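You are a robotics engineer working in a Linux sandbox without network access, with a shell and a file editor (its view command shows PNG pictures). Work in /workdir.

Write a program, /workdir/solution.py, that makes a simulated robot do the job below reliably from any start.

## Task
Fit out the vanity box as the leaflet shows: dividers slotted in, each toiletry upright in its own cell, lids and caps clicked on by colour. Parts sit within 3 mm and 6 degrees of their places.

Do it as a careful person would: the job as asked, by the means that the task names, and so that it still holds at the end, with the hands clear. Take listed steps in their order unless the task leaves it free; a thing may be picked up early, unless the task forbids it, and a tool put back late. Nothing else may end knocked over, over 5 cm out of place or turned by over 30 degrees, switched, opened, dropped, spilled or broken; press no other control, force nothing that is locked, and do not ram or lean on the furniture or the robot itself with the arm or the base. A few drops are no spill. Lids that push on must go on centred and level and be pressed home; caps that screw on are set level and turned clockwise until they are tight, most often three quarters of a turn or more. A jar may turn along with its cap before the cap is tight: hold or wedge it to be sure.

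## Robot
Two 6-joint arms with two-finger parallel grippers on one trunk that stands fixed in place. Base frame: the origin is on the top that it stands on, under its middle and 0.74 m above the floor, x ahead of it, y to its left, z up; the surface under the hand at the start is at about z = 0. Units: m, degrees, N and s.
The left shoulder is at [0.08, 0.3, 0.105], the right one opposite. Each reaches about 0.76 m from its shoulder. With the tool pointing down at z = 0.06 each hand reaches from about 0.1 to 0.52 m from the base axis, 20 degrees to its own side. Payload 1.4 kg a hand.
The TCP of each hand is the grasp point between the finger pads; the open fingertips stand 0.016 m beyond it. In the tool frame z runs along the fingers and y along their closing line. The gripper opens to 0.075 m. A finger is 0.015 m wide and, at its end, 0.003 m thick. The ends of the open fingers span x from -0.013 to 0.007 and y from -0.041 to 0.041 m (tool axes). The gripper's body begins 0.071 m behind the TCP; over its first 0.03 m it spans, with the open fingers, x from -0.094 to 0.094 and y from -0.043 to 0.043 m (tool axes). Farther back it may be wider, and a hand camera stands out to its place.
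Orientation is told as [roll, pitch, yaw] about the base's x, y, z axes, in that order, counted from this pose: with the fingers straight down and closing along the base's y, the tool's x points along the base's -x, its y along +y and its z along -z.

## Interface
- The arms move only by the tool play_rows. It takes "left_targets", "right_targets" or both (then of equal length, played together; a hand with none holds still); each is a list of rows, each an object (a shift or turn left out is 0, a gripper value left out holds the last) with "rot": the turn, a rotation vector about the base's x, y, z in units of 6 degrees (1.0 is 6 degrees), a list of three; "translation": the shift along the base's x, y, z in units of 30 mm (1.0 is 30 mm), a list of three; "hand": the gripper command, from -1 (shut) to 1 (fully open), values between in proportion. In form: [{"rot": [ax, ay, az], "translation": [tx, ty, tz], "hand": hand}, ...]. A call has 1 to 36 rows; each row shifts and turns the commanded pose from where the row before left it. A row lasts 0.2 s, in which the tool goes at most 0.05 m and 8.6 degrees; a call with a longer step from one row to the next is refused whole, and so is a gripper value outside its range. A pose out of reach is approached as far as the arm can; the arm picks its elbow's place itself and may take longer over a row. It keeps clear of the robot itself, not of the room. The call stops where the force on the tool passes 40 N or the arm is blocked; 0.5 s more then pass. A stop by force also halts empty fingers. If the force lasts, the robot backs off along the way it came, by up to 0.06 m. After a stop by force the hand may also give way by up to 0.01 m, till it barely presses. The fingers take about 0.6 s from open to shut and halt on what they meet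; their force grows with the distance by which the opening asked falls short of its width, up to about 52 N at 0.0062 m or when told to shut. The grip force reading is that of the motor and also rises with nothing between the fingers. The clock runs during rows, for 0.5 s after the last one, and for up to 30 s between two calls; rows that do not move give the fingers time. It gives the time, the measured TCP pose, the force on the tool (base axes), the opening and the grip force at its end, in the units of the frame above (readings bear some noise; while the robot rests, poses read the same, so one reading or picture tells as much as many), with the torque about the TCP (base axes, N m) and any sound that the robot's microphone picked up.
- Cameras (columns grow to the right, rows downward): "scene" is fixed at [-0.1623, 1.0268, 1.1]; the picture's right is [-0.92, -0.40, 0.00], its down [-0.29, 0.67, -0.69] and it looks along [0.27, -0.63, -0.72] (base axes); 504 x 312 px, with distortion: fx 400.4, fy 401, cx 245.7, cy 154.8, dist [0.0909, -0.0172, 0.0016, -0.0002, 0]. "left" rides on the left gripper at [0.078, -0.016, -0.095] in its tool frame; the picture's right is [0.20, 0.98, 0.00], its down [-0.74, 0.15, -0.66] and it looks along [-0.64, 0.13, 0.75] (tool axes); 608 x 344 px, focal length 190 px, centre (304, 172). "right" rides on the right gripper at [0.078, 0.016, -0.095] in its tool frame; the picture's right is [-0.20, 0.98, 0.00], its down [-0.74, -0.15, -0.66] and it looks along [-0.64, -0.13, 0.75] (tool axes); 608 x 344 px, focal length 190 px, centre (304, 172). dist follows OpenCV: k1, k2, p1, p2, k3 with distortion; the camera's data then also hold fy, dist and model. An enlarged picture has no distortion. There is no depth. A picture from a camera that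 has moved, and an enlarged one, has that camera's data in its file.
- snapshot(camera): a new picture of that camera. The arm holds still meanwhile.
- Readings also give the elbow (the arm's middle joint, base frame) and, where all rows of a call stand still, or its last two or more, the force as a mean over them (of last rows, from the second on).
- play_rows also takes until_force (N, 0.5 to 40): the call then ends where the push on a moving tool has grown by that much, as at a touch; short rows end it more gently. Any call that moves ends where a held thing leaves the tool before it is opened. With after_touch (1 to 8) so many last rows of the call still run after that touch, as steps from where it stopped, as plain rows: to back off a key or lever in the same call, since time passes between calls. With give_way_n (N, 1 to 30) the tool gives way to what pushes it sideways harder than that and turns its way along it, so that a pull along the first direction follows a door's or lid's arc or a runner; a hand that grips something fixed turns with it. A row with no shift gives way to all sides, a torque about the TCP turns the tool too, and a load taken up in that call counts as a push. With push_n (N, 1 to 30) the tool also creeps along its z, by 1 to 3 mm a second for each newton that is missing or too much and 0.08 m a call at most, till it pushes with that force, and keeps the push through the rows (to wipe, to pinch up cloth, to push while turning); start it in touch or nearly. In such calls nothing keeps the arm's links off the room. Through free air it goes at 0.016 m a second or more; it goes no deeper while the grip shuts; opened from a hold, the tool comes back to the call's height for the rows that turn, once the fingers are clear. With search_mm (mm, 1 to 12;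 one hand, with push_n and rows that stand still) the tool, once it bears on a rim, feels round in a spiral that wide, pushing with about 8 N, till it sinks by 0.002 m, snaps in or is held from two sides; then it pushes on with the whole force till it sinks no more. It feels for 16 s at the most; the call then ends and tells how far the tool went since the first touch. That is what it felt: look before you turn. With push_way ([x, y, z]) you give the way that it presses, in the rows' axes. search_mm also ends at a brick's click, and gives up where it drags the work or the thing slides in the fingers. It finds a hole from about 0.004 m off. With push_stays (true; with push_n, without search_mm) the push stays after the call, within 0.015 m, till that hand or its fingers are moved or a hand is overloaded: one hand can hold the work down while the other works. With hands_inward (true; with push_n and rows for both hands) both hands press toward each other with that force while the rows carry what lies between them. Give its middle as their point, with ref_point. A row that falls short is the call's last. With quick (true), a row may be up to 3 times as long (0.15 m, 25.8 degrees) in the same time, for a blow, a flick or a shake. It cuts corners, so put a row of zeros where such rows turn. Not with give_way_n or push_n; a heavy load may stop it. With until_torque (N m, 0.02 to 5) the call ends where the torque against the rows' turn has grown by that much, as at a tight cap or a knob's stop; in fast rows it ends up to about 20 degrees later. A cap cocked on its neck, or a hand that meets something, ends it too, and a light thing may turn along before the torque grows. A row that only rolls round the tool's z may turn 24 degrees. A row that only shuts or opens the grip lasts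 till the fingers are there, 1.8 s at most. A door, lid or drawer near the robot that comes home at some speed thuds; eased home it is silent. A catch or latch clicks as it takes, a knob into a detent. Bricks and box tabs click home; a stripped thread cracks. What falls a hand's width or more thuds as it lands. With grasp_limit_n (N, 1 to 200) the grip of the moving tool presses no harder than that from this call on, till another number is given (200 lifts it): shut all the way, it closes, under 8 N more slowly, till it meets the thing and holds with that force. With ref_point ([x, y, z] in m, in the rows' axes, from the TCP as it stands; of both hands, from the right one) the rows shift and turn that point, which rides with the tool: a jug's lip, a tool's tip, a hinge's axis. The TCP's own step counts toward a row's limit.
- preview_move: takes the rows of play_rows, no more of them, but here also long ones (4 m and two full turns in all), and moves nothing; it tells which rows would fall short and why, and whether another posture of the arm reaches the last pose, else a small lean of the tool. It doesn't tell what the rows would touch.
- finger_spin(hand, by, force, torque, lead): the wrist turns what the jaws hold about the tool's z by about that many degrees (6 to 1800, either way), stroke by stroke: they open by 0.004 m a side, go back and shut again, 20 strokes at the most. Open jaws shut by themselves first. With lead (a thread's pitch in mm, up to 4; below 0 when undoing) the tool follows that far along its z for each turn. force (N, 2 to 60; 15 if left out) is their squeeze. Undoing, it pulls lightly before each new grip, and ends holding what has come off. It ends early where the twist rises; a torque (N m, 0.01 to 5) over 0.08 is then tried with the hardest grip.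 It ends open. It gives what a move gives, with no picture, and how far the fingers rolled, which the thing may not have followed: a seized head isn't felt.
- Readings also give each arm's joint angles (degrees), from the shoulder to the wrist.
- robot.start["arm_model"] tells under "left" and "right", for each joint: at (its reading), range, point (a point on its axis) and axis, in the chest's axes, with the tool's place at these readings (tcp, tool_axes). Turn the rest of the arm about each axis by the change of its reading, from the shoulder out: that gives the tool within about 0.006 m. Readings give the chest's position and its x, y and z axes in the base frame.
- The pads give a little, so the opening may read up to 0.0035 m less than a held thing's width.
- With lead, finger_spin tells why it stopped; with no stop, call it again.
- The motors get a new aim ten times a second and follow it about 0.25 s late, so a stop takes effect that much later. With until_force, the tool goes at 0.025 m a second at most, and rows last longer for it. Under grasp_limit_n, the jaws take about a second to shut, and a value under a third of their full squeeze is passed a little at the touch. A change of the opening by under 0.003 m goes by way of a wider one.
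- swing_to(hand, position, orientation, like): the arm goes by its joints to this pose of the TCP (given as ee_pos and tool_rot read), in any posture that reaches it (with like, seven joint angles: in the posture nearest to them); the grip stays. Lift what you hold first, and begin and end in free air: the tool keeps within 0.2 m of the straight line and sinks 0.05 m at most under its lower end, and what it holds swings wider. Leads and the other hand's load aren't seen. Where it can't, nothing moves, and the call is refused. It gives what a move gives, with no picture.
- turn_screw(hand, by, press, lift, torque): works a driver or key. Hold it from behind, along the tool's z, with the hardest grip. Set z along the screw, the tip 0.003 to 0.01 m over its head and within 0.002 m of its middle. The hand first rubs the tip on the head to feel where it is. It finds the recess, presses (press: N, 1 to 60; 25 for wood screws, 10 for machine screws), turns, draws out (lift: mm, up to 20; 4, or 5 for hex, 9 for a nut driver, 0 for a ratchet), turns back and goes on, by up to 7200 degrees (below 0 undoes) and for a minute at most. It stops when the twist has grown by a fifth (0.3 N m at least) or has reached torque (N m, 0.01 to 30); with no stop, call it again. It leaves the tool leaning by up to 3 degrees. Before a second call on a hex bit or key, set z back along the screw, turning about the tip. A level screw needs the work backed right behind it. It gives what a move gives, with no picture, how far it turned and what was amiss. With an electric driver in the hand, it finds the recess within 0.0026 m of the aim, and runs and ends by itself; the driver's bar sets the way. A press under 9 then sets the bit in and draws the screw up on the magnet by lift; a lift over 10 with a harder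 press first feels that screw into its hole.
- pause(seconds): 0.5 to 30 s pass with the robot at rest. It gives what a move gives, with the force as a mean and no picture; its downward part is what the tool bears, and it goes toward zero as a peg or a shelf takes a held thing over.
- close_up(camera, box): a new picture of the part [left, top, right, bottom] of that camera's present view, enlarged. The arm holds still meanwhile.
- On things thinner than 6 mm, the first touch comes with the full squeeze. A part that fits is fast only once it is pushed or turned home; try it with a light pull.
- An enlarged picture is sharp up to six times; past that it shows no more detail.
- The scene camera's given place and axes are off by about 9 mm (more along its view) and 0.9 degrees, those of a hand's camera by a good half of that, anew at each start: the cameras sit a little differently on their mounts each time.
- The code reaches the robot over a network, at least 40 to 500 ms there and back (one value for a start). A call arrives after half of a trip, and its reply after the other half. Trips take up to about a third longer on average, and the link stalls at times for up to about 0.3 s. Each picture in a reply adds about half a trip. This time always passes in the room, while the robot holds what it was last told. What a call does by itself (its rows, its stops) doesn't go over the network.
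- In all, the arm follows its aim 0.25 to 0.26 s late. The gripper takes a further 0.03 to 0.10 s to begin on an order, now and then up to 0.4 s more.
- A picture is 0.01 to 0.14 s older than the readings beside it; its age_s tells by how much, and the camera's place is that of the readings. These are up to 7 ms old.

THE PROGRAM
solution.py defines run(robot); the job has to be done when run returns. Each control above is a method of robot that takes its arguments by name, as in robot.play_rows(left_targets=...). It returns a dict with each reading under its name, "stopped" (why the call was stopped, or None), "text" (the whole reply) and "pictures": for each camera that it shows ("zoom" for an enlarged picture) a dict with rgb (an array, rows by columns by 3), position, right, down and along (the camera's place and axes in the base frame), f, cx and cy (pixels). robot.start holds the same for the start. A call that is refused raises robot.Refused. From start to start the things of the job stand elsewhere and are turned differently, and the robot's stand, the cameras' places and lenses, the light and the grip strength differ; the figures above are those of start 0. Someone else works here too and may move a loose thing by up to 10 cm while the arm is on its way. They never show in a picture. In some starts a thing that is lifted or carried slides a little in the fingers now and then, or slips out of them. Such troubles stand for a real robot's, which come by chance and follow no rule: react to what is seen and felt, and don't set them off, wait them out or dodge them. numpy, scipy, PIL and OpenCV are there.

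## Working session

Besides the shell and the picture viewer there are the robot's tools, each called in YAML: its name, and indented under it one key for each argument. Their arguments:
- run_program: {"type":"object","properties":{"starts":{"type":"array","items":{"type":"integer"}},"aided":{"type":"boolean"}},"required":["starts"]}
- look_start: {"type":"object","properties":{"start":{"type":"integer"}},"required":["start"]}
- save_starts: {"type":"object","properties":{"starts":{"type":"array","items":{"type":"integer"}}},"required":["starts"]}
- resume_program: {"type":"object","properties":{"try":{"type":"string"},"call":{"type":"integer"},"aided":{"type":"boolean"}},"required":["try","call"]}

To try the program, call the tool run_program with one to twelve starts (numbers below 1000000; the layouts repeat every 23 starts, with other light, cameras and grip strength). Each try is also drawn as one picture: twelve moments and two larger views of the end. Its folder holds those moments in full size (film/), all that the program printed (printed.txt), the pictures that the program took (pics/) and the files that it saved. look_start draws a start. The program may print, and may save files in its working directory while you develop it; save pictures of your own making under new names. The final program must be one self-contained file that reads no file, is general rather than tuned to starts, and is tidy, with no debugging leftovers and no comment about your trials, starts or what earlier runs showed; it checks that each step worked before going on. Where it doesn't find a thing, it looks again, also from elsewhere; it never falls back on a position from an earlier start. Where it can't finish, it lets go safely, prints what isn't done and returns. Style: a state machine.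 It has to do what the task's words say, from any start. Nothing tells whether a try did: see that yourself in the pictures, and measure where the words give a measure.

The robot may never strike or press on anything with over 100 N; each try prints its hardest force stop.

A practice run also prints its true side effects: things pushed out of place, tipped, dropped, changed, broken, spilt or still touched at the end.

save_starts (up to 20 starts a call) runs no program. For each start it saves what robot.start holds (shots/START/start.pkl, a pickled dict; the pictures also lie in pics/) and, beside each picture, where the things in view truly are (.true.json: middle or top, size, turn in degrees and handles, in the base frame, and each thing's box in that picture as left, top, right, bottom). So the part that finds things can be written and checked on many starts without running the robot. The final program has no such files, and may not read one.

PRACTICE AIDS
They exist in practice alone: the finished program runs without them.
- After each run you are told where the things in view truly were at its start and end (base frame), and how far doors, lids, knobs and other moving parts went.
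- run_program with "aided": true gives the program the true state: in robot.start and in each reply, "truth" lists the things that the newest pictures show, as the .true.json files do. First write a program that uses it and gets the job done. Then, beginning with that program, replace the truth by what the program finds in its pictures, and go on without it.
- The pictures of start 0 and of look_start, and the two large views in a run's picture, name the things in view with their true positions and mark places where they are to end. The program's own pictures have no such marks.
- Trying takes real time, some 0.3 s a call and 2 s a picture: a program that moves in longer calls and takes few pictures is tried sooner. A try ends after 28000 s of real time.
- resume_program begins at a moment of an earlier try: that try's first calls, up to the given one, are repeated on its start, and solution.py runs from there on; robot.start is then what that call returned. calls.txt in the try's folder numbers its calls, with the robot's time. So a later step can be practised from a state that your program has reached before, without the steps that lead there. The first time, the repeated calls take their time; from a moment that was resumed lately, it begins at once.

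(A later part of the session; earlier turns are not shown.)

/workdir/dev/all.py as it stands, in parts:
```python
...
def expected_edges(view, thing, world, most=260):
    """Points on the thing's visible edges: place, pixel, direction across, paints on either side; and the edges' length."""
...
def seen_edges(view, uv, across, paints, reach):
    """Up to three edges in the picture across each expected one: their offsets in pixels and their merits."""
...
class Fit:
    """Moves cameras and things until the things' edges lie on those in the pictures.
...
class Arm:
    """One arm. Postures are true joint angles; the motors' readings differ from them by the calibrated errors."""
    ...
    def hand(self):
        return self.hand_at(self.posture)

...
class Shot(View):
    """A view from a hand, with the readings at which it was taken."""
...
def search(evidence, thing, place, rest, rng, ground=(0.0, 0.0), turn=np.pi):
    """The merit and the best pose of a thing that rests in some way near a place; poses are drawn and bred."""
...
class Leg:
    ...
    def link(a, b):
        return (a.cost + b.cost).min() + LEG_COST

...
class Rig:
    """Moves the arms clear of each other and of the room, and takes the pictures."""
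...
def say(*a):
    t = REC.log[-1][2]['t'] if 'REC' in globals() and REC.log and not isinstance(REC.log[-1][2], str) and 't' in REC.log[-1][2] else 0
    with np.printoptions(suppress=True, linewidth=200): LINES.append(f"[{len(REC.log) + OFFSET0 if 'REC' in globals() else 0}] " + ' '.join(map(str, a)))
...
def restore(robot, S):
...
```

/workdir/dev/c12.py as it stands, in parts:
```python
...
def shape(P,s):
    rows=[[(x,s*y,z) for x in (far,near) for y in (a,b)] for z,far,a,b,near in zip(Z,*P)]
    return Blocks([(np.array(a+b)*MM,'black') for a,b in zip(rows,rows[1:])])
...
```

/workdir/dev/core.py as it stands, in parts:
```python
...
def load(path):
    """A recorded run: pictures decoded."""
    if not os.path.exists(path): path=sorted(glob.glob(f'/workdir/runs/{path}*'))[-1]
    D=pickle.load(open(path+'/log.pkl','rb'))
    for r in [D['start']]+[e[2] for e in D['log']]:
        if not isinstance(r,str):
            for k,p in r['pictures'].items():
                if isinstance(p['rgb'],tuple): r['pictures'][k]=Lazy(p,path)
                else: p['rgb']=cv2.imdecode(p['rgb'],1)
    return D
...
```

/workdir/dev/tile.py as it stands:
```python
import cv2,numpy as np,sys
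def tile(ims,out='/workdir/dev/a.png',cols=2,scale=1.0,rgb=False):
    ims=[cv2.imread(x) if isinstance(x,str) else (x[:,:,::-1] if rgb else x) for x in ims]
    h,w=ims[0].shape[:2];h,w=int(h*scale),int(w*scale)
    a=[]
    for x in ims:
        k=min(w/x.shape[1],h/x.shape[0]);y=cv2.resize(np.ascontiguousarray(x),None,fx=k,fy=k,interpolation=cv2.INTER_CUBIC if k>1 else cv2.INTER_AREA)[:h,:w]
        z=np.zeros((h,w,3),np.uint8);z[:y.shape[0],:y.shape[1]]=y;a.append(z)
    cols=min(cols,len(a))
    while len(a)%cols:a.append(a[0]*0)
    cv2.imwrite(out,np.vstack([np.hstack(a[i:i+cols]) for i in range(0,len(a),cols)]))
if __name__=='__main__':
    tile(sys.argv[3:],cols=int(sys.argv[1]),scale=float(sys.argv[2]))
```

```bash
cd /workdir/runs; grep -v "drift\|register\|== choose\|== carry\|== grasp" 023_start20/say.txt | awk '/rose water bottle/{f=1} f' | cut -c1-150 | head -120
```

```text
[312] rose water bottle left final [6.  1.6 1.4] lean 35 [-6.  0. 49.]
[317] recognise ['0.69/934/0.59/t1', '0.67/929/0.56/t1', '0.21/885/-0.02/t4', '0.18/785/0.42/t91']
[317] off plan [-3.4 -1.5  3.8  0.1 -0.4 -0. ]
[324] grasp miss [-0.9 -0.   1.6  0.4  0.4 -0.1] opening 61
[325] width -1.0
[329] == stand_in t=485
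[335] held ['0.58/1112'] [ 0.5 -0.6  0.   0.6  1.4 -0.5]
[336] line up 40 [-0.2  0.7  0.5 -0.2 -0.  -0.1]
[344] held ['0.32/638'] [ 0.4  0.6  0.7 -0.3 -0.4  0.2]
[346] line up 4 [ 0.6  0.2 -0.   0.2 -0.3  0.8]
[347] on floor [ 0.4  1.4  0.6  0.1  0.2 -0.1]
[350] == check t=506
[355] inspect ['0.41/1142']
[355] check True [ 1.5  0.9 -0.2  1.1 -1.   0. ] TRUE [-1.  -0.   0.5]
[355] == approach t=507
[355] hair oil bottle left final [3.9 0.7 1.1] lean 8 [-2.  0. 61.]
[360] recognise ['0.53/1062/0.34/t1', '0.53/1074/0.39/t1', '0.51/1065/0.39/t1', '0.19/638/0.15/t95']
[360] off plan [ 1.  -2.4  2.5  0.8 -0.4 -0. ]
[364] grasp miss [-0.1 -0.3  1.7 -0.2 -0.  -0.1] opening 61
[365] width -1.0
[369] == stand_in t=535
[375] held ['0.52/1662'] [ 0.3  0.4  1.2 -0.3  0.1  0.1]
[377] line up 40 [ 0.1 -0.5  0.2 -0.3 -0.2  0.1]
[386] held ['0.41/1273'] [ 0.  -0.2  0.3  0.2  0.2 -0.1]
[387] line up 4 [ 0.   0.1 -1.5  0.   0.3 -1. ]
[388] on floor [-0.7  0.1 -0.  -0.   0.1  0.1]
[391] == check t=555
[396] inspect ['0.49/1846']
[396] check True [-0.7 -0.5  0.5  0.1 -0.  -0. ] TRUE [ 0.  -1.   0.5]
[396] == approach t=556
[396] talc tin left final [3.9 0.9 0.9] lean -8 [ 2.  0. 67.]
[401] recognise ['0.50/1668/0.20/t0', '0.50/1658/0.19/t0']
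[401] off plan [-1.1 -0.5  1.7  0.2  0.1  0. ]
[404] grasp miss [ 0.2 -1.2  1.5  0.1  0.  -0.3] opening 63
[405] width -1.2
[409] == stand_in t=579
[415] held ['0.45/2551'] [-1.   0.1  0.2  0.1 -0.1  0. ]
[417] line up 40 [ 0.  -0.5  0.5 -0.1 -0.1  0. ]
[425] held ['0.37/2385'] [ 0.3  0.3 -0.5 -0.2  0.1 -0. ]
[431] line up 4 [ 1.2 -0.7  1.2  0.1 -0.8 -1.3]
[432] on floor [ 0.7 -0.2 -0.6  0.   0.  -0.6]
[435] == check t=606
[440] inspect ['0.41/2690']
[440] check True [ 0.   0.7 -0.2  0.1 -0.   0. ] TRUE [-0.  -0.   0.5]
[440] == approach t=606
[440] hair oil cap right final [9.9 3.6 1.3] lean -55 [ 9.  0. 15.]
[445] recognise ['0.22/812/0.48/t104', '0.55/792/0.74/t0', '0.37/948/0.69/t180', '0.38/945/0.60/t179', '0.11/698/0.63/t47', '0.12/840/0.50/t69']
[445] off plan [ -6.4  -6.8 -16.8 -69.4  73.3  -0.8]
[445] hair oil cap left final [5.3 1.2 1.3] lean 25 [-5.  0. 19.]
[450] recognise ['0.60/860/0.76/t0', '0.60/860/0.79/t1', '0.62/860/0.72/t1', '0.45/1015/0.77/t179', '0.46/1012/0.74/t179', '0.35/925/0.72/t77']
[450] off plan [-1.7 -0.1  2.4 -0.   0.4 -0. ]
[455] grasp miss [-0.  -0.4  0.2 -0.1 -0.4 -0.6] opening 45
[456] width -0.8
[460] == press_on t=648
[467] held ['0.30/708', '0.41/1702'] [ 1.1 -0.8 -1.  -0.5  1.9  0.3]
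[467] host [-0.6  0.4  0.1  0.2 -0.3  0. ]
[470] line up 16 [-0.  -0.1 -0.1  0.1 -0.4 -0.3]
[474] held ['0.22/688', '0.45/1450'] [-0.2 -0.  -0.2 -0.3 -1.   0.1]
[474] TROUBLE the part does not show in the fingers
[474] == recover t=658
[477] == replan t=663
[480] == press_on t=668
[486] held ['0.33/848', '0.45/1971'] [-1.5  0.3  0.6  0.3 -1.8 -0.2]
[486] host [-1.   0.8  0.1  0.5  0.1 -0. ]
[494] line up 16 [ 0.3  0.6 -0.4  0.1 -0.2  0.2]
[498] held ['0.33/808', '0.49/1615'] [-0.1  0.2 -0.1  0.4 -0.3 -0.2]
[498] host [-1.1  1.  -0.8  0.8  0.3 -0. ]
[502] line up 14 [ 0.2  0.  -0.5  0.   0.2  0.8]
[504] seated 2.1 [ 0.6 -0.2  1.1 -0.1 -0.2 -0.3] 0
[506] press 5 [ 0.4  1.4 -0.3 -0.  -0.2  0. ] [-3.2, 0.0, 7.0] 0
[507] press 10 [-0.5  1.2 -1.8  0.3  0.   0. ] [1.3, 0.0, 13.1] 0
[508] press 16 [-1.2  2.2 -2.4  0.5  0.2  0.1] [0.5, -0.1, 18.8] 0
[509] press 23 [-3.6  3.3 -7.8  1.1  1.4 -0.1] [0.6, -1.0, 21.6] 0
[514] == check t=699
[519] inspect ['0.54/1558', '0.36/824']
[519] check False [ 0.1 -0.4  0.3 -0.4 -0.5  0. ] TRUE [ 0. -1.  0.]
[519] == approach t=700
[519] hair oil cap left final [4.5 1.2 1.2] lean 0 [ 0.  0. 17.]
[524] recognise ['0.50/758/-0.02/t1']
[524] off plan [-0.5 -1.   0.1 -0.5 -0.5  0. ]
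[531] grasp miss [ 0.   0.3 -0.7  0.2 -0.5  0. ] opening 45
[532] width -0.8
[536] == press_on t=726
[542] held ['0.56/1002', '0.49/1909'] [ 1.7  0.3 -2.   0.1 -0.5 -0. ]
[542] host [-0.6 -0.4  0.1  0.2  0.4 -0. ]
[550] line up 16 [-0.3  0.4 -0.5  0.  -0.6  0.2]
[554] held ['0.64/928', '0.51/1315'] [ 0.  -0.  -0.2 -0.4  0.2  0. ]
[554] host [-0.5 -0.5 -0.6  0.1  0.3 -0. ]
[556] line up 14 [-0.1  0.  -0.5  0.1 -0.1  0.3]
[558] seated 1.7 [-0.8 -1.1  0.7 -0.2 -0.2 -0.2] 0
[560] press 5 [-0.3  0.7 -0.2  0.1 -0.2 -0.1] [1.9, -0.6, 8.4] 0
[561] press 10 [-1.2  0.4 -1.3  0.4  0.1 -0.2] [-1.9, 0.2, 10.8] 0
[562] press 16 [-1.2  1.4 -1.9  0.6  0.3 -0.1] [-0.4, -0.5, 17.3] 0
[563] press 23 [-2.7  2.9 -6.7  0.9  1.2 -0.1] [-1.2, -0.5, 20.9] 0
[568] == check t=758
[573] inspect ['0.53/1405', '0.46/947']
[573] check False [-0.1 -0.1  0.3  0.6  0.7  0. ] TRUE [ 0. -1.  1.]
[573] == approach t=760
[573] rose water cap left final [6.1 1.1 1.2] lean 35 [-6.  0. 18.]
[578] recognise ['0.82/752/0.84/t0', '0.56/848/0.95/t178', '0.80/752/0.95/t0', '0.54/842/0.90/t178', '0.80/750/0.88/t0', '0.31/850/0.73/t93']
[578] off plan [-0.6  3.   2.1  4.9  0.1  0. ]
[585] grasp miss [-0.  -1.   0.6 -0.  -0.8 -0. ] opening 42
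[586] width -0.8
[590] == press_on t=795
[596] held ['0.56/655', '0.67/1485'] [-0.4  0.  -0.4  0.1  0.6 -0. ]
[596] host [ 0.1  1.7  0.1  0.8  0.4 -0. ]
[604] line up 16 [-0.9 -0.  -0.7  0.2 -0.7  0. ]
[608] held ['0.43/635', '0.39/1268'] [ 0.2 -0.  -0.2  0.3  0.1 -0.2]
[608] host [ 0.4  2.4 -0.2  1.7 -0.1  0. ]
[610] line up 14 [-0.2 -0.2  0.1 -0.9  0.1 -0.1]
[612] seated 1.0 [ 1.1 -1.2 -0.  -0.3 -0.2 -0. ] 0
[614] press 5 [ 0.4  1.1 -1.1  0.1  0.1  0.4] [0.9, -0.5, 7.8] 0
[615] press 10 [-1.1  0.8 -2.9  0.5  0.7  0.3] [-3.9, 0.6, 7.6] 0
[616] press 16 [-2.   1.3 -4.9  0.6  1.2  0.3] [-0.1, 0.8, 15.5] 0
[617] press 23 [-4.1  3.3 -9.1  0.8  1.9  0.5] [0.0, -2.0, 20.5] 0
[622] == check t=826
[627] inspect ['0.77/1422', '0.53/916']
[627] check False [ 0.8  0.7 -0.2 -1.8  0.1  0. ] TRUE [-1. -0.  0.]
[627] == approach t=827
[627] rose water cap left final [4.3 1.2 1.1] lean 0 [ 0.  0. 17.]
```

View /workdir/runs/023_start20/film.png

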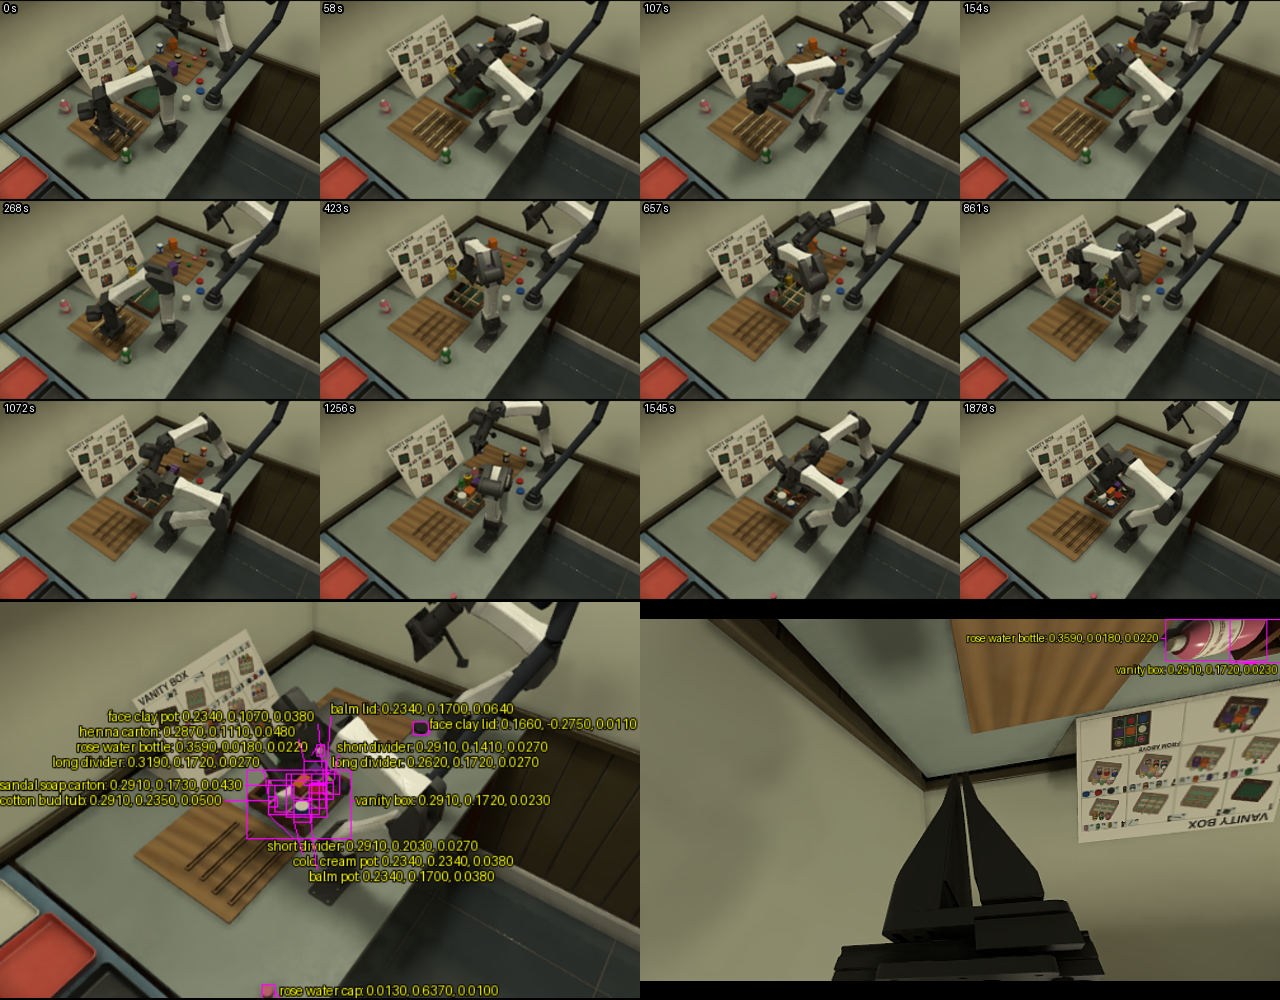

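```bash
cd /workdir/dev; cat > q1.py <<'EOF'
from core import *
import re
for run in ('023_start20','023_start1','023_start14'):
    D=load(run);keys=set()
    for i,(n,k,r,t) in enumerate(D['log']):
        if isinstance(r,str): continue
        keys|=set(r)
        m=[l for l in r['text'].split('\n') if re.search('sound|click|thud|heard|snap|microph',l,re.I)]
        if m and n not in('snapshot','close_up'): print(run,i+1,n,m)
print(keys)
D=load('023_start20');print(D['log'][507][2]['text'])
EOF
python3 q1.py | cut -c1-600; cd ../runs; grep -h "seated\|press \|check .*TRUE\|final" 023_start1/say.txt 023_start14/say.txt 023_start20/say.txt | grep -A9 " cap \| lid " | grep -v "bottle\|tub\|pot\|carton" | cut -c1-120 | head -100
```

```text
023_start20 507 play_rows ['heard: snap']
023_start20 532 play_rows ['heard: pop']
023_start20 562 play_rows ['heard: snap']
023_start20 565 play_rows ['heard: pop']
023_start20 615 play_rows ['heard: snap']
023_start20 695 play_rows ['heard: pop']
023_start20 1295 play_rows ['heard: snap']
023_start1 474 play_rows ['heard: snap']
023_start1 542 play_rows ['heard: pop']
023_start1 550 play_rows ['heard: snap']
023_start1 551 play_rows ['heard: pop']
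023_start1 556 play_rows ['heard: snap']
023_start1 560 play_rows ['heard: pop']
023_start1 562 play_rows ['heard: snap']
023_start1 627 play_rows ['heard: snap']
023_start1 772 play_rows ['heard: pop']
023_start14 474 play_rows ['heard: snap']
023_start14 542 play_rows ['heard: pop']
023_start14 550 play_rows ['heard: snap']
023_start14 551 play_rows ['heard: pop']
023_start14 556 play_rows ['heard: snap']
023_start14 560 play_rows ['heard: pop']
023_start14 562 play_rows ['heard: snap']
023_start14 627 play_rows ['heard: snap']
023_start14 772 play_rows ['heard: pop']
{'1.51 times; it has an f, cx and cy of its own', '3.47 times; it has an f, cx and cy of its own', '2.32 times; it has an f, cx and cy of its own', 'stopped', '4.03 times; it has an f, cx and cy of its own', '3.44 times; it has an f, cx and cy of its own', '1.55 times; it has an f, cx and cy of its own', 'truth', '1.62 times; it has an f, cx and cy of its own', '1.13 times; it has an f, cx and cy of its own', '2.18 times; it has an f, cx and cy of its own', '1.18 times; it has an f, cx and cy of its own', '1.38 times; it has an f, cx and cy of its own', '1.19 times; it has an f, cx and cy of i
t: 692.9
left_ee_pos: [0.341, 0.1758, 0.1086]
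left_tool_rot: [-3.1, -25.0, -46.1]
left_ft_force: [0.5, -0.1, 18.8]
left_wrist_torque: [-0.05, 0.0, 0.0]
left_width: 0.0258
left_grip_force: 54.1
left_joint angles: [19.8, -3.2, 0.0, 112.0, 49.9, 76.4, -24.4]
left_elbow: [0.0651, 0.2978, 0.369]
right_ee_pos: [0.3323, 0.0424, 0.1689]
right_tool_rot: [47.5, 0.2, -10.4]
right_ft_force: [-2.8, -1.8, -1.4]
right_wrist_torque: [0.0, 0.0, -0.04]
right_width: 0.0045
right_grip_force: 0.1
right_joint angles: [36.0, 10.1, 0.0, 99.4, 32.2, 59.3, 57.4]
right_elbow: [0.1139, -0.2609, 0.3651]
left joints allow a turn about the tool's z of: [90.0, -150.0]
chest position: [0.0001, 0.0002, 0.1049]
chest axes: [[1.0, 0.0, 0.0002], [0.0, 1.0, 0.0001], [-0.0002, -0.0001, 1.0]]
[493] hair oil cap right final [4.8 1.1 1.4] lean -8 [ 2.  0. 20.]
[530] seated 11.6 [ 2.1  1.4 10.6  0.4 -1.2  0. ] 0
[532] press 5 [-2.  -0.8 -2.  -0.2  0.4  0. ] [-3.2, -1.8, 7.6] 0
[533] press 10 [-2.9 -1.6 -3.1 -0.3  0.6  0.1] [-4.7, -4.7, 12.0] 0
[534] press 16 [-3.4 -0.9 -4.  -0.5  0.8  0.2] [-3.1, -2.3, 17.9] 0
[535] press 23 [ -5.2  -2.1 -10.   -1.2   1.6   0.2] [-1.3, 0.8, 24.6] 0
[545] check False [-0.5 -0.2 -0.6 -0.5  0.7  0. ] TRUE [-0.9 -1.  -0. ]
[545] hair oil cap right final [4.8 1.4 1.4] lean 16 [-3.  0. 20.]
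[618] rose water cap right final [5.  1.1 1.3] lean -8 [ 2.  0. 20.]
[653] seated 12.1 [-3.3  1.  11.1  0.9 -0.6  0.1] 0
[655] press 5 [-3.1  0.6  8.2  0.5 -0.3  0.1] [-4.9, -5.1, 10.6] 0
[656] press 10 [-2.9  1.   7.1  0.1  0.4  0.2] [-3.6, -2.8, 15.7] 0
[657] press 16 [-4.4  0.2  3.7 -0.2  0.9  0.3] [-0.7, 0.9, 23.0] 0
[658] press 23 [-5.7 -0.4 -2.8 -0.9  1.6  0.8] [-4.1, -1.0, 26.8] 0
[692] seated 0.8 [-1.2  1.  -0.2  0.9  1.1  0.1] 0
[694] press 5 [-1.1  0.1 -2.5  0.1  0.9 -0. ] [2.3, 0.5, 7.6] 0
[695] press 10 [-2.4 -0.3 -3.6 -0.4  0.9  0.2] [-1.8, -1.6, 11.7] 0
[696] press 16 [-2.3 -1.4 -4.9 -0.8  1.1  0.1] [-2.9, -1.3, 16.6] 0
--
[707] rose water cap left final [4.5 1.2 1.2] lean 0 [ 0.  0. 17.]
[883] check False [ 1.5  1.9 -0.  -0.4  0.2 -0. ] TRUE [ 2.  -2.2  1. ]
[932] check True [0.9 1.2 0.  0.1 0.1 0.2] TRUE [0.9 1.1 0.5]
[981] check True [ 1.4  0.6 -0.1 -0.1  0.3  0.8] TRUE [1.1 0.4 0.5]
--
[1126] cold cream lid left final [5.8 1.9 1.7] lean 8 [-2.  0. 18.]
[1135] cold cream lid right final [6.  2.1 1.7] lean -8 [ 2.  0. 18.]
[1171] seated 2.1 [ 0.1  0.3  1.1 -0.  -0.3 -0.2] 0
[1173] press 5 [-1.1 -0.  -0.3 -0.2  0.1 -0.1] [0.0, 1.6, 7.5] 0
[1174] press 10 [-1.5 -0.5 -1.7 -0.3  0.1 -0. ] [-0.5, -0.5, 11.5] 0
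[1175] press 16 [-2.1 -0.5 -2.6 -0.4  0.2  0.1] [-0.1, 2.3, 18.0] 0
[1176] press 23 [-3.6 -2.3 -5.5 -1.1  0.6  0.1] [-0.5, -0.7, 23.7] 0
[1177] press 30 [-4.4 -3.  -9.4 -1.7  1.   0.2] [-0.9, -1.2, 28.8] 0
[1187] cold cream lid left final [5.4 1.7 1.7] lean 0 [ 0.  0. 17.]
[1193] cold cream lid left final [5.4 1.7 1.7] lean 0 [ 0.  0. 17.]
[91] long divider right final [4.8 1.3 1.2] lean 16 [-3.  0. 32.]
[140] check True [ 0.1 -0.2  0.2 -0.1  0.3  0.1] TRUE [-0.5  0.6  0.5]
[140] long divider right final [5.  1.2 1.2] lean 16 [-3.  0. 32.]
[187] check True [ 0.4  0.4  0.5 -0.1  0.2 -0. ] TRUE [-0.5  0.3  0.5]
[187] short divider right final [5.4 1.2 1.4] lean 25 [-5.  0. 31.]
[231] check True [ 0.2 -0.1  0.6 -0.2 -0.2  0.3] TRUE [ 0.4 -0.7  0.5]
[231] short divider right final [6.1 1.2 1.4] lean 25 [-5.  0. 31.]
[280] check True [ 0.2  0.5  0.5 -0.3  0.  -0.1] TRUE [ 0.6 -0.2  0.5]
--
[435] hair oil cap right final [4.4 1.1 1.3] lean 0 [ 0.  0. 17.]
[472] seated 1.9 [0.3 0.6 0.9 0.  0.  0.1] 0
[474] press 5 [ 0.   0.2 -1.2 -0.2  0.1  0.1] [2.6, -0.2, 9.4] 0
[475] press 10 [ 0.5 -0.7 -1.6 -0.3  0.1  0. ] [1.1, 0.9, 13.4] 0
[476] press 16 [ 0.5 -0.5 -2.1 -0.4  0.1  0. ] [2.1, 0.3, 19.2] 0
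[477] press 23 [-0.5 -1.1 -3.5 -0.4  0.4  0. ] [1.6, -0.3, 25.1] 0
[478] press 30 [-0.9 -0.8 -6.5 -0.5  0.9  0.1] [1.6, 1.1, 30.1] 0
[488] check False [ 0.2 -0.2 -0.5  0.2 -0.  -0. ] TRUE [ 0.1 -0.8 -0. ]
[488] hair oil cap right final [4.5 1.3 1.3] lean 0 [ 0.  0. 17.]
[587] rose water cap right final [5.9 2.1 1.3] lean 25 [-5.  0. 22.]
[624] seated 1.1 [-0.2 -0.1  0.1  0.3 -0.3 -0.1] 0
[626] press 5 [-0.9 -0.3 -1.1  0.1  0.2 -0. ] [1.3, 0.3, 6.2] 0
[627] press 10 [-1.6 -0.8 -2.8 -0.1  0.7 -0.1] [-1.0, -0.2, 10.5] 0
[628] press 16 [-3.3 -0.3 -3.8 -0.3  1.5 -0. ] [1.7, -0.9, 18.0] 0
[629] press 23 [-5.5 -0.5 -8.7 -0.4  2.4  0.1] [1.3, 1.0, 20.7] 0
[639] check False [ 0.3  0.  -0.8  0.3  0.9 -0. ] TRUE [-1.2 -0.4 -0. ]
[639] rose water cap right final [4.5 1.3 1.2] lean 0 [ 0.  0. 17.]
[644] rose water cap right final [4.7 1.4 1.2] lean 8 [-2.  0. 20.]
[835] check True [1.  0.3 0.1 0.4 0.1 0. ] TRUE [-1.2 -0.6  1. ]
[880] check True [ 0.2 -1.3  0.  -0.3  0.3 -0.2] TRUE [-1.1  0.9  0.5]
[90] long divider left final [4.5 1.3 1.2] lean 8 [-2.  0. 32.]
[142] check True [ 0.3  0.   0.4 -0.  -0.   0.1] TRUE [ 0.  -0.5  0.5]
[142] long divider left final [4.5 1.3 1.2] lean 0 [ 0.  0. 32.]
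--
[440] hair oil cap right final [9.9 3.6 1.3] lean -55 [ 9.  0. 15.]
[445] hair oil cap left final [5.3 1.2 1.3] lean 25 [-5.  0. 19.]
[504] seated 2.1 [ 0.6 -0.2  1.1 -0.1 -0.2 -0.3] 0
[506] press 5 [ 0.4  1.4 -0.3 -0.  -0.2  0. ] [-3.2, 0.0, 7.0] 0
[507] press 10 [-0.5  1.2 -1.8  0.3  0.   0. ] [1.3, 0.0, 13.1] 0
[508] press 16 [-1.2  2.2 -2.4  0.5  0.2  0.1] [0.5, -0.1, 18.8] 0
[509] press 23 [-3.6  3.3 -7.8  1.1  1.4 -0.1] [0.6, -1.0, 21.6] 0
[519] check False [ 0.1 -0.4  0.3 -0.4 -0.5  0. ] TRUE [ 0. -1.  0.]
[519] hair oil cap left final [4.5 1.2 1.2] lean 0 [ 0.  0. 17.]
[558] seated 1.7 [-0.8 -1.1  0.7 -0.2 -0.2 -0.2] 0
[560] press 5 [-0.3  0.7 -0.2  0.1 -0.2 -0.1] [1.9, -0.6, 8.4] 0
[561] press 10 [-1.2  0.4 -1.3  0.4  0.1 -0.2] [-1.9, 0.2, 10.8] 0
[562] press 16 [-1.2  1.4 -1.9  0.6  0.3 -0.1] [-0.4, -0.5, 17.3] 0
[563] press 23 [-2.7  2.9 -6.7  0.9  1.2 -0.1] [-1.2, -0.5, 20.9] 0
[573] check False [-0.1 -0.1  0.3  0.6  0.7  0. ] TRUE [ 0. -1.  1.]
[573] rose water cap left final [6.1 1.1 1.2] lean 35 [-6.  0. 18.]
[612] seated 1.0 [ 1.1 -1.2 -0.  -0.3 -0.2 -0. ] 0
[614] press 5 [ 0.4  1.1 -1.1  0.1  0.1  0.4] [0.9, -0.5, 7.8] 0
[615] press 10 [-1.1  0.8 -2.9  0.5  0.7  0.3] [-3.9, 0.6, 7.6] 0
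[616] press 16 [-2.   1.3 -4.9  0.6  1.2  0.3] [-0.1, 0.8, 15.5] 0
[617] press 23 [-4.1  3.3 -9.1  0.8  1.9  0.5] [0.0, -2.0, 20.5] 0
[627] check False [ 0.8  0.7 -0.2 -1.8  0.1  0. ] TRUE [-1. -0.  0.]
[627] rose water cap left final [4.3 1.2 1.1] lean 0 [ 0.  0. 17.]
[744] check True [-1.   0.4  0.2 -0.1  0.1  0. ] TRUE [0. 0. 1.]
[791] check False [ 0.2 -2.4  0.5 -0.   0.2 -0.3] TRUE [0.  3.  0.5]
--
[1209] cold cream lid left final [6.  2.2 1.7] lean 0 [ 0.  0. 18.]
[1219] balm lid left final [6.  2.  1.8] lean 0 [ 0.  0. 18.]
[1243] balm lid left final [6.  2.  1.8] lean 0 [ 0.  0. 18.]
[1292] seated 2.2 [ 0.2 -0.4  1.2 -0.1  0.2  0. ] 0
[1294] press 5 [-0.2 -0.2  0.6 -0.2  0.4  0.1] [2.3, -2.2, 8.9] 0
[1295] press 10 [-1.4 -0.8 -0.7 -0.2  0.5 -0.1] [2.3, -1.6, 13.8] 0
[1296] press 16 [-1.5  0.  -1.2 -0.3  0.4  0.1] [0.8, -0.9, 18.8] 0
```

```bash
cd /workdir/runs; sed -i "s|path=sorted(glob.glob(f'/workdir/runs/{path}\*'))\[-1\]|path=sorted(glob.glob(f'/workdir/runs/{path}*'))[0]|" ../dev/core.py; grep -v "drift\|register\|== choose\|== carry\|== grasp\|== appr\|off plan\|width" 023_start20/say.txt | awk '/^\[70[0-9]\]/{f=1} f' | cut -c1-130 | head -150
```

```text
[701] set down 2 [-0.3 -0.7  3.1  0.  -0.   0.1]
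[704] cotton bud tub left final [3.9 0.7 1.1] lean 0 [ 0.  0. 59.]
[707] recognise ['0.81/1112/0.38/t1', '0.25/1158/0.45/t89', '0.23/1048/0.57/t35', '0.81/1115/0.47/t1', '0.57/1448/0.43/t178']
[711] grasp miss [ 0.3 -0.3  0.6  0.2 -0.2 -0.1] opening 64
[716] == stand_in t=1005
[722] held ['0.62/1498'] [-0.4 -0.2 -0.2  0.4 -0.2  0.1]
[724] line up 40 [ 0.6  0.3 -0.5 -0.1 -0.1  0.2]
[732] held ['0.49/1101'] [ 0.2 -0.1 -0.1  0.1  0.1 -0. ]
[735] line up 4 [-0.1 -0.1 -0.6  0.4 -0.1  1.4]
[736] on floor [ 0.7 -0.   0.2  0.1 -0.3  0.2]
[739] == check t=1030
[744] inspect ['0.58/1862']
[744] check True [-1.   0.4  0.2 -0.1  0.1  0. ] TRUE [0. 0. 1.]
[744] sandal soap carton right final [5.9 0.8 1.5] lean 35 [-6.  0. 55.]
[749] recognise ['0.98/860/0.67/t1', '0.83/625/0.58/t1', '0.34/805/0.54/t4', '0.31/555/0.57/t91', '0.58/672/0.62/t9', '0.33/902/0.
[753] grasp miss [-0.4 -0.2 -2.7 -0.1  0.4 -0.3] opening 61
[758] == stand_in t=1064
[765] held ['0.47/1682'] [ 0.   0.2 -1.1 -0.4  0.5 -0.1]
[768] line up 40 [ 0.2  0.5 -0.3  0.5 -0.1  0.1]
[776] held ['0.34/902'] [-0.1  0.2  0.3 -0.4  0.1 -0.2]
[782] line up 4 [ 0.   0.5  2.7  0.  -0.1 -0.5]
[783] on floor [ 0.1 -1.1 -0.6  0.1  0.  -0.1]
[786] == check t=1089
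[791] inspect ['0.47/1340']
[791] check False [ 0.2 -2.4  0.5 -0.   0.2 -0.3] TRUE [0.  3.  0.5]
[791] sandal soap carton left final [5.1 1.5 1.5] lean 8 [-0. -2. 64.]
[796] recognise ['0.47/780/0.37/t20']
[796] sandal soap carton left final [4.8 1.1 1.5] lean 8 [-0. -2. 57.]
[799] recognise ['0.28/960/0.19/t27']
[799] == seek t=1105
[814] sandal soap carton left final [5.1 1.6 1.5] lean 8 [-0. -2. 64.]
[819] recognise ['0.34/778/0.44/t12', '0.37/552/0.44/t91', '0.68/675/0.32/t3']
[819] sandal soap carton left final [4.9 1.2 1.5] lean 8 [-0. -2. 64.]
[822] recognise ['0.42/715/0.43/t22']
[822] sandal soap carton left final [4.8 1.1 1.5] lean 8 [-0. -2. 64.]
[825] recognise ['0.41/692/0.31/t26']
[828] grasp miss [ 0.2 -0.2  2.6  0.  -0.3  0.2] opening 62
[833] == stand_in t=1167
[840] held ['0.40/1722'] [17.4 -0.1 -6.1  0.1 25.7  0.3]
[843] line up 40 [ 0.5 -0.3 -0.5 -0.3 -0.5  0.3]
[851] held ['0.40/1038'] [ 0.7 -0.4 -0.5 -0.2 -0.2 -0.4]
[857] line up 4 [ 0.9  0.4  0.5  0.4 -0.7  0.4]
[858] on floor [-0.6 -0.   0.2  0.1 -0.2 -0.1]
[861] == check t=1200
[866] inspect ['0.44/1220']
[866] check False [ 0.5  1.4 -0.4  0.  -1.  -3.9] TRUE [-1.   0.   0.5]
[866] henna carton left final [4.4 0.7 1.3] lean 16 [-0. -3. 67.]
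[871] recognise ['0.37/582/0.26/t23', '0.68/1042/0.66/t90', '0.51/1092/0.37/t86', '0.37/792/0.40/t1', '0.46/1018/0.28/t87', '0.40/
[871] henna carton left final [10.6  3.4  1.3] lean -55 [ 0.  9. 78.]
[874] recognise ['0.66/852/0.29/t89', '0.66/848/0.15/t91', '0.46/958/0.27/t98', '0.35/840/0.34/t90', '0.45/870/0.14/t107', '0.25/1
[878] grasp miss [-0.8  0.2  0.8  0.3  0.3  0.1] opening 68
[883] TROUBLE something holds the hand back
[883] == recover t=1235
[887] == replan t=1240
[889] == stand_in t=1242
[895] held ['0.57/1645'] [-1.7 -2.3 -1.4  1.4 -0.9  1.6]
[897] line up 40 [ 0.8  0.5 -0.6  0.3 -0.1  0.3]
[905] held ['0.36/1398'] [ 0.9  2.   0.4 -0.6  0.7 -1.6]
[911] line up 4 [-0.   0.8  0.1 -0.5 -1.3  0.3]
[912] on floor [-0.2 -0.8  0.4 -0.2 -0.5  0.3]
[916] == check t=1269
[921] inspect ['0.42/1655']
[921] check True [-0.5  0.3  0.4 -0.4  0.6 -0.2] TRUE [-0.   0.   0.5]
[921] cold cream pot right final [8.5 0.8 2.7] lean 45 [-8.  0. 50.]
[927] recognise ['0.68/1341/0.12/t0', '0.13/780/0.29/t100', '0.25/702/0.33/t74', '0.57/1023/0.09/t180', '0.70/1351/0.10/t0']
[931] grasp miss [-1.   0.  -1.7  0.3  0.6 -0. ] opening 65
[936] TROUBLE something holds the hand back
[936] == recover t=1302
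[941] TROUBLE something holds the hand back
[941] == recover t=1307
[945] TROUBLE something holds the hand back
[945] == recover t=1312
[950] == replan t=1317
[952] == stand_in t=1323
[960] held ['0.25/2953'] [ -1.7 -21.2   2.4   2.4   0.2   0.2]
[960] TROUBLE the part does not show in the fingers
[960] == recover t=1337
[963] preview right (row 4: the arm would meet the other arm; short by 0.005 m and 0.0 degrees; another postur 9
[965] == replan t=1343
[970] == set_down t=1366
[971] held ['0.58/1461'] [-0.7 -0.3  1.5  0.3 -0.  -0.3]
[978] set down 5 [ 2.3  2.   0.3  0.5 -1.   0.1]
[981] cold cream pot left final [6.5 0.8 2.7] lean 16 [-3.  0. 49.]
[986] recognise ['0.65/1781/0.18/t1', '0.15/612/0.38/t99', '0.16/912/0.21/t106']
[989] grasp miss [ 0.   0.9 -1.   0.5  0.   0.1] opening 65
[994] == stand_in t=1402
[1001] held ['0.59/2297'] [ 0.2 -0.1  0.9  0.4  0.4 -0.1]
[1004] line up 40 [ 0.9 -0.1 -0.8 -0.2 -1.  -0.1]
[1012] held ['0.47/1806'] [-0.1 -0.3 -0.2  0.1 -0.3  0. ]
[1016] line up 4 [ 0.4 -0.4  0.4  0.2 -0.4 -1.7]
[1017] on floor [ 0.5 -0.3  0.8  0.1 -0.1 -0.6]
[1020] == check t=1429
[1025] inspect ['0.59/2811']
[1025] check True [-0.2 -0.   0.6  0.3  0.2 -0. ] TRUE [1. 0. 1.]
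[1025] balm pot right final [6.7 0.8 2.4] lean 25 [-5.  0. 48.]
[1030] recognise ['0.87/1523/0.43/t0', '0.88/1519/0.62/t0', '0.87/1509/0.43/t1']
[1034] grasp miss [-0.2  0.5 -0.4  0.3  0.  -0. ] opening 61
[1039] == stand_in t=1457
[1046] held ['0.51/1920'] [-0.6 -0.1  0.6 -0.1  0.3  0.1]
[1049] line up 40 [-0.4  0.5  0.4  0.2 -0.1  0.7]
[1057] held ['0.51/1098'] [ 0.6  0.7  0.5 -0.4  1.   0.1]
[1062] line up 4 [-0.6  0.  -0.6 -0.5  0.9  1.6]
[1063] on floor [-0.1 -2.3  0.4 -0.2  0.2 -0. ]
[1066] == check t=1483
[1071] inspect ['0.67/1697']
[1071] check True [-0.  -1.7  0.4  0.  -0.1  0. ] TRUE [2. 1. 1.]
[1071] face clay pot right final [6.8 0.8 2.5] lean 25 [-5.  0. 48.]
[1076] recognise ['0.01/1665/-0.59/t4', '0.87/1259/0.35/t0', '0.28/1383/0.20/t14']
[1076] face clay pot right final [6.8 0.8 2.5] lean 25 [-5.  0. 48.]
[1079] recognise ['0.49/1514/0.20/t0', '0.49/1511/0.21/t0', '0.49/1524/0.22/t0', '0.18/845/-0.13/t106']
[1083] grasp miss [-0.3 -0.4 -0.7 -0.1  0.2  0.3] opening 63
[1088] == stand_in t=1518
[1094] held ['0.60/2052'] [-0.7  0.2  0.8 -0.2  0.6  0.1]
[1097] line up 40 [ 0.6 -0.5 -0.4  0.2 -0.1  0.1]
[1106] held ['0.67/1221'] [-1.1  0.   0.3 -0.2 -1.   0. ]
[1112] line up 4 [-1.   0.6 -0.3  0.6 -0.7  2. ]
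[1114] on floor [ 1.3  1.4  1.6  0.2 -0.3  0.2]
[1117] == check t=1544
[1122] inspect ['0.44/2498']
[1122] check False [ 0.6  2.1  0.3 -0.1  0.2  0. ] TRUE [-3. -1.  1.]
[1122] face clay pot left final [6.9 2.4 2.5] lean -8 [ 2.  0. 53.]
[1127] recognise ['0.66/1946/0.15/t0', '0.66/1926/0.20/t0', '0.65/1946/0.26/t0', '0.26/558/-0.02/t98']
[1130] grasp miss [-0.4  0.4  3.1  0.1 -0.1 -0.1] opening 63
[1135] == stand_in t=1575
[1142] held ['0.65/2922'] [-0.2  0.4  0.7 -0.4  0.4 -0.1]
[1143] line up 40 [-0.4  0.5 -1.4  0.3  0.2 -0.3]
[1151] held ['0.71/2706'] [-0.4  0.3 -0.3 -0.2 -0.6 -0.1]
[1154] line up 4 [-0.2  0.1 -0.2 -0.3  0.1 -0.4]
[1155] on floor [ 1.4 -3.1  1.  -0.7 -0.4 -0.2]
[1158] == check t=1598
[1163] inspect ['0.57/2909']
[1163] check False [ 0.1  3.2  0.7 -0.1 -0.3  0. ] TRUE [2. 2. 1.]
[1163] face clay pot left final [7.  2.5 2.5] lean -8 [ 2.  0. 53.]
[1168] recognise ['0.65/1967/0.25/t0', '0.65/1990/0.33/t0', '0.65/1980/0.32/t0']
[1175] grasp miss [ 0.4  0.7 -0.4  0.6  0.3  0.1] opening 53
[1180] == stand_in t=1627
[1186] held ['0.52/2965'] [-1.2  0.4  1.1 -0.4 -0.7 -0.1]
[1189] line up 40 [-0.8  0.6 -1.6  0.2 -0.1 -0.2]
[1197] held ['0.48/2439'] [ 1.9  0.4  0.6 -0.3  2.  -0.1]
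[1200] line up 4 [ 0.5  0.2 -0.3  0.3 -1.3  0.9]
[1201] on floor [ 0.2 -1.6  0.4 -0.3 -0.1 -0.2]
[1204] == check t=1651
[1209] inspect ['0.61/3410']
[1209] check False [ 1.9  1.3  0.8 -0.3 -0.2 -0. ] TRUE [2. 0. 1.]
[1209] cold cream lid left final [6.  2.2 1.7] lean 0 [ 0.  0. 18.]
[1215] recognise ['0.46/1248/1.00/t2', '0.45/1200/1.07/t5', '0.44/1288/1.18/t179', '0.43/1290/1.14/t179', '0.45/1198/1.07/t5']
[1215] TROUBLE no grip leads to its place
[1215] == recover t=1675
[1219] TROUBLE no grip leads to its place
[1219] == recover t=1690
```

```bash
cd /workdir/dev; cat v1.py j6.py; cat tile.py; sed -n 465,476p ../runs/023_start20/calls.txt | cut -c1-150
```

```text
from core import *
# v1.py RUN CALL... : the pictures of these calls
D=load(sys.argv[1]);off=D.get('offset',0)
ims=[cv2.cvtColor(list(D['log'][int(c)-1-off][2]['pictures'].values())[0]['rgb'],cv2.COLOR_RGB2BGR) for c in sys.argv[2:]]
while len(ims)%2: ims.append(0*ims[0])
cv2.imwrite('a.png',np.vstack([np.hstack(ims[i:i+2]) for i in range(0,len(ims),2)]))
from core import *
tr=track(sys.argv[1]);a,b=int(sys.argv[2]),int(sys.argv[3])
for i,side,A,q0,q1,rep in tr:
    if a<=i<=b:
        print(i,side[0],len(A)-1,'aim',(A[-1]/DEG).round(1),'lag',((A[-1]-q1)/DEG).round(1),'cart',(twist_to(forward(side,q1),forward(side,A[-1]))[:3]/MM).round(1),'F',rep[side+'_ft_force'],'w',rep[side+'_width'])
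        t=rep['text'].split('t: ')[0].strip()
        if len(t)>60: print('    ',t[:420])
import cv2,numpy as np,sys
def tile(ims,out='/workdir/dev/a.png',cols=2,scale=1.0,rgb=False):
    ims=[cv2.imread(x) if isinstance(x,str) else (x[:,:,::-1] if rgb else x) for x in ims]
    h,w=ims[0].shape[:2];h,w=int(h*scale),int(w*scale)
    a=[]
    for x in ims:
        k=min(w/x.shape[1],h/x.shape[0]);y=cv2.resize(np.ascontiguousarray(x),None,fx=k,fy=k,interpolation=cv2.INTER_CUBIC if k>1 else cv2.INTER_AREA)[:h,:w]
        z=np.zeros((h,w,3),np.uint8);z[:y.shape[0],:y.shape[1]]=y;a.append(z)
    cols=min(cols,len(a))
    while len(a)%cols:a.append(a[0]*0)
    cv2.imwrite(out,np.vstack([np.hstack(a[i:i+cols]) for i in range(0,len(a),cols)]))
if __name__=='__main__':
    tile(sys.argv[3:],cols=int(sys.argv[1]),scale=float(sys.argv[2]))
465 654.0 s close_up
466 654.3 s close_up
467 654.9 s close_up
468 655.4 s preview_move
469 657.3 s play_rows
470 658.2 s play_rows
471 658.4 s close_up
472 658.9 s close_up
473 659.2 s close_up
474 659.6 s close_up
475 660.8 s play_rows
476 661.0 s preview_move
```

```bash
cd /workdir/dev; cat > rp.py <<'EOF'
"""Replays the pictures of a recorded run from a checkpoint; motions are skipped. FITS collects every fit."""
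from core import *
import core
class R: log=[]
FITS=[];CUR=dict(i=0,D=None)
class End(BaseException): pass
def advance(link,to_picture=True):
    D=CUR['D'];off=D.get('offset',0)
    while True:
        if CUR['i']-off>=len(D['log']) or CUR['i']>=CUR['stop']: raise End
        n,k,r,_=D['log'][CUR['i']-off]
        if n in('snapshot','close_up') and not to_picture: break
        CUR['i']+=1
        if isinstance(r,str) or n=='preview_move': continue
        link.reading.update(r)
        if n in('snapshot','close_up'): break
    for a in link.arms:
        if a.held: a.held.T=a.hand@a.hold
    return k,r
def look(self,points=None):
    k,r=advance(self.link);assert k['camera']==self.side,(CUR['i'],k,self.side)
    s=Shot(list(r['pictures'].values())[0],self);s.call=CUR['i'];return s
def moved(arm):
    try: advance(arm.link,False)
    except End: pass
Arm.look=look
for n in('send','draw','settle','follow','glide','press','relax','open_to','play'): setattr(Arm,n,lambda s,*a,**k:moved(s))
Rig.go=lambda s,arm,*a,**k:moved(arm)
Rig.hover=lambda s,arm,*a,**k:moved(arm)
Rig.descend=lambda s,arm,*a,**k:moved(arm) or 0
Rig.withdraw=lambda s,arm,*a,**k:moved(arm)
Rig.viewpoint=lambda s,arm,*a,**k:(arm.posture,0)
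_init=Fit.__init__
def init(s,views,world,free,marks=(),stages=((1,7),(0,5),(0,2.5))):
    s.before={m:m.T for m in free};_init(s,views,world,free,marks,stages)
    s.after={m:m.T for m in list(free)+list(views)+list(world)};s.call=CUR['i'];s.free,s.marks,s.stages=free,marks,stages;FITS.append(s)
Fit.__init__=init
_cache={}
def start(run,call,stop=None,quiet=False):
    if run not in _cache: _cache[run]=load(run)
    D=CUR['D']=_cache[run];CUR['i']=call
    later=sorted(c for c in D['states'] if c>call);CUR['stop']=stop or (later[0] if later else 10**9)
    core.REC=R;core.checkpoint=lambda j,s:None;core.say=(lambda *a:None) if quiet else lambda *a:print(f"[{CUR['i']}]",*a)
    class Rob:
        class Refused(Exception): pass
    FITS.clear()
    return restore(Rob(),pickle.loads(D['states'][call]))
def step(state):
    try: return state()
    except End: pass
    except Trouble as e: core.say('TROUBLE',e)
def show(fit,view,crop=None,scale=2,gamma=0.7):
    """Expected edge points after the fit: green where matched, red where not."""
    for m,T in fit.after.items(): m.T=T
    im=cv2.resize(np.uint8(255*(view.rgb/255)**gamma),None,fx=scale,fy=scale,interpolation=cv2.INTER_CUBIC);allu=[]
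    for t in fit.things:
        P,uv,ac,pa,_=expected_edges(view,t,view.hiders+fit.world)
        if not len(uv): continue
        off,mer=seen_edges(view,uv,ac,pa,3);good=(mer*(np.abs(off)<1.1)).max(1)/0.3
        for u,g in zip(uv,np.minimum(good,1)): cv2.circle(im,tuple(np.int32(np.round(((u+0.5)*scale-0.5)*16))),16,(int(255*(1-g)),int(255*g),0),-1,cv2.LINE_AA,4)
        allu+=list(uv)
    if crop and allu:
        lo=np.maximum(np.min(allu,0)-crop,0)*scale;hi=(np.max(allu,0)+crop)*scale;im=im[int(lo[1]):int(hi[1]),int(lo[0]):int(hi[0])]
    return im
EOF
cat > r1.py <<'EOF'
from rp import *
# r1.py RUN CALL [k..]: fits of one state that move a part
job,state=start(sys.argv[1],int(sys.argv[2]));step(state)
F=[f for f in FITS if not f.marks];ks=list(map(int,sys.argv[3:])) or range(len(F))
tile([show(F[k],v,25) for k in ks for v in F[k].views],cols=2,rgb=True,scale=1) if False else None
ims=[show(F[k],v,25) for k in ks for v in F[k].views];ims=[cv2.resize(i,None,fx=(s:=min(520/i.shape[1],400/i.shape[0])),fy=s,interpolation=cv2.INTER_AREA) for i in ims]
canvas=np.zeros((400,520,3),np.uint8);out=[]
for i in ims: c=canvas.copy();c[:i.shape[0],:i.shape[1]]=i;out.append(c)
tile(out,cols=2 if len(out)<5 else 3,rgb=True,scale=1 if len(out)<5 else .8)
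EOF
rm -f a.png; python3 r1.py 023_start20 460
```

```text
[464] register 0.84/2344 [ 0.7 -1.5  2.1  0.3  0.1  0.2]
[466] register 0.90/1228 [-0.7  1.5 -0.1  0.1 -0.7 -0.3]
[467] held ['0.31/708', '0.41/1702'] [ 1.1 -0.8 -1.  -0.6  1.9  0.2]
[467] host [-0.6  0.4  0.1  0.2 -0.3  0. ]
[470] line up 16 [-0.  -0.1 -0.1  0.1 -0.4 -0.2]
[471] register 0.84/2635 [ 0.5  0.2 -0.4 -0.   0.1 -0. ]
[473] register 0.92/1196 [-1.1  1.7  0.7 -0.  -0.6 -0.4]
[474] held ['0.22/680', '0.43/1452'] [-0.2 -0.  -0.1 -0.3 -1.1  0.1]
[474] TROUBLE the part does not show in the fingers
```

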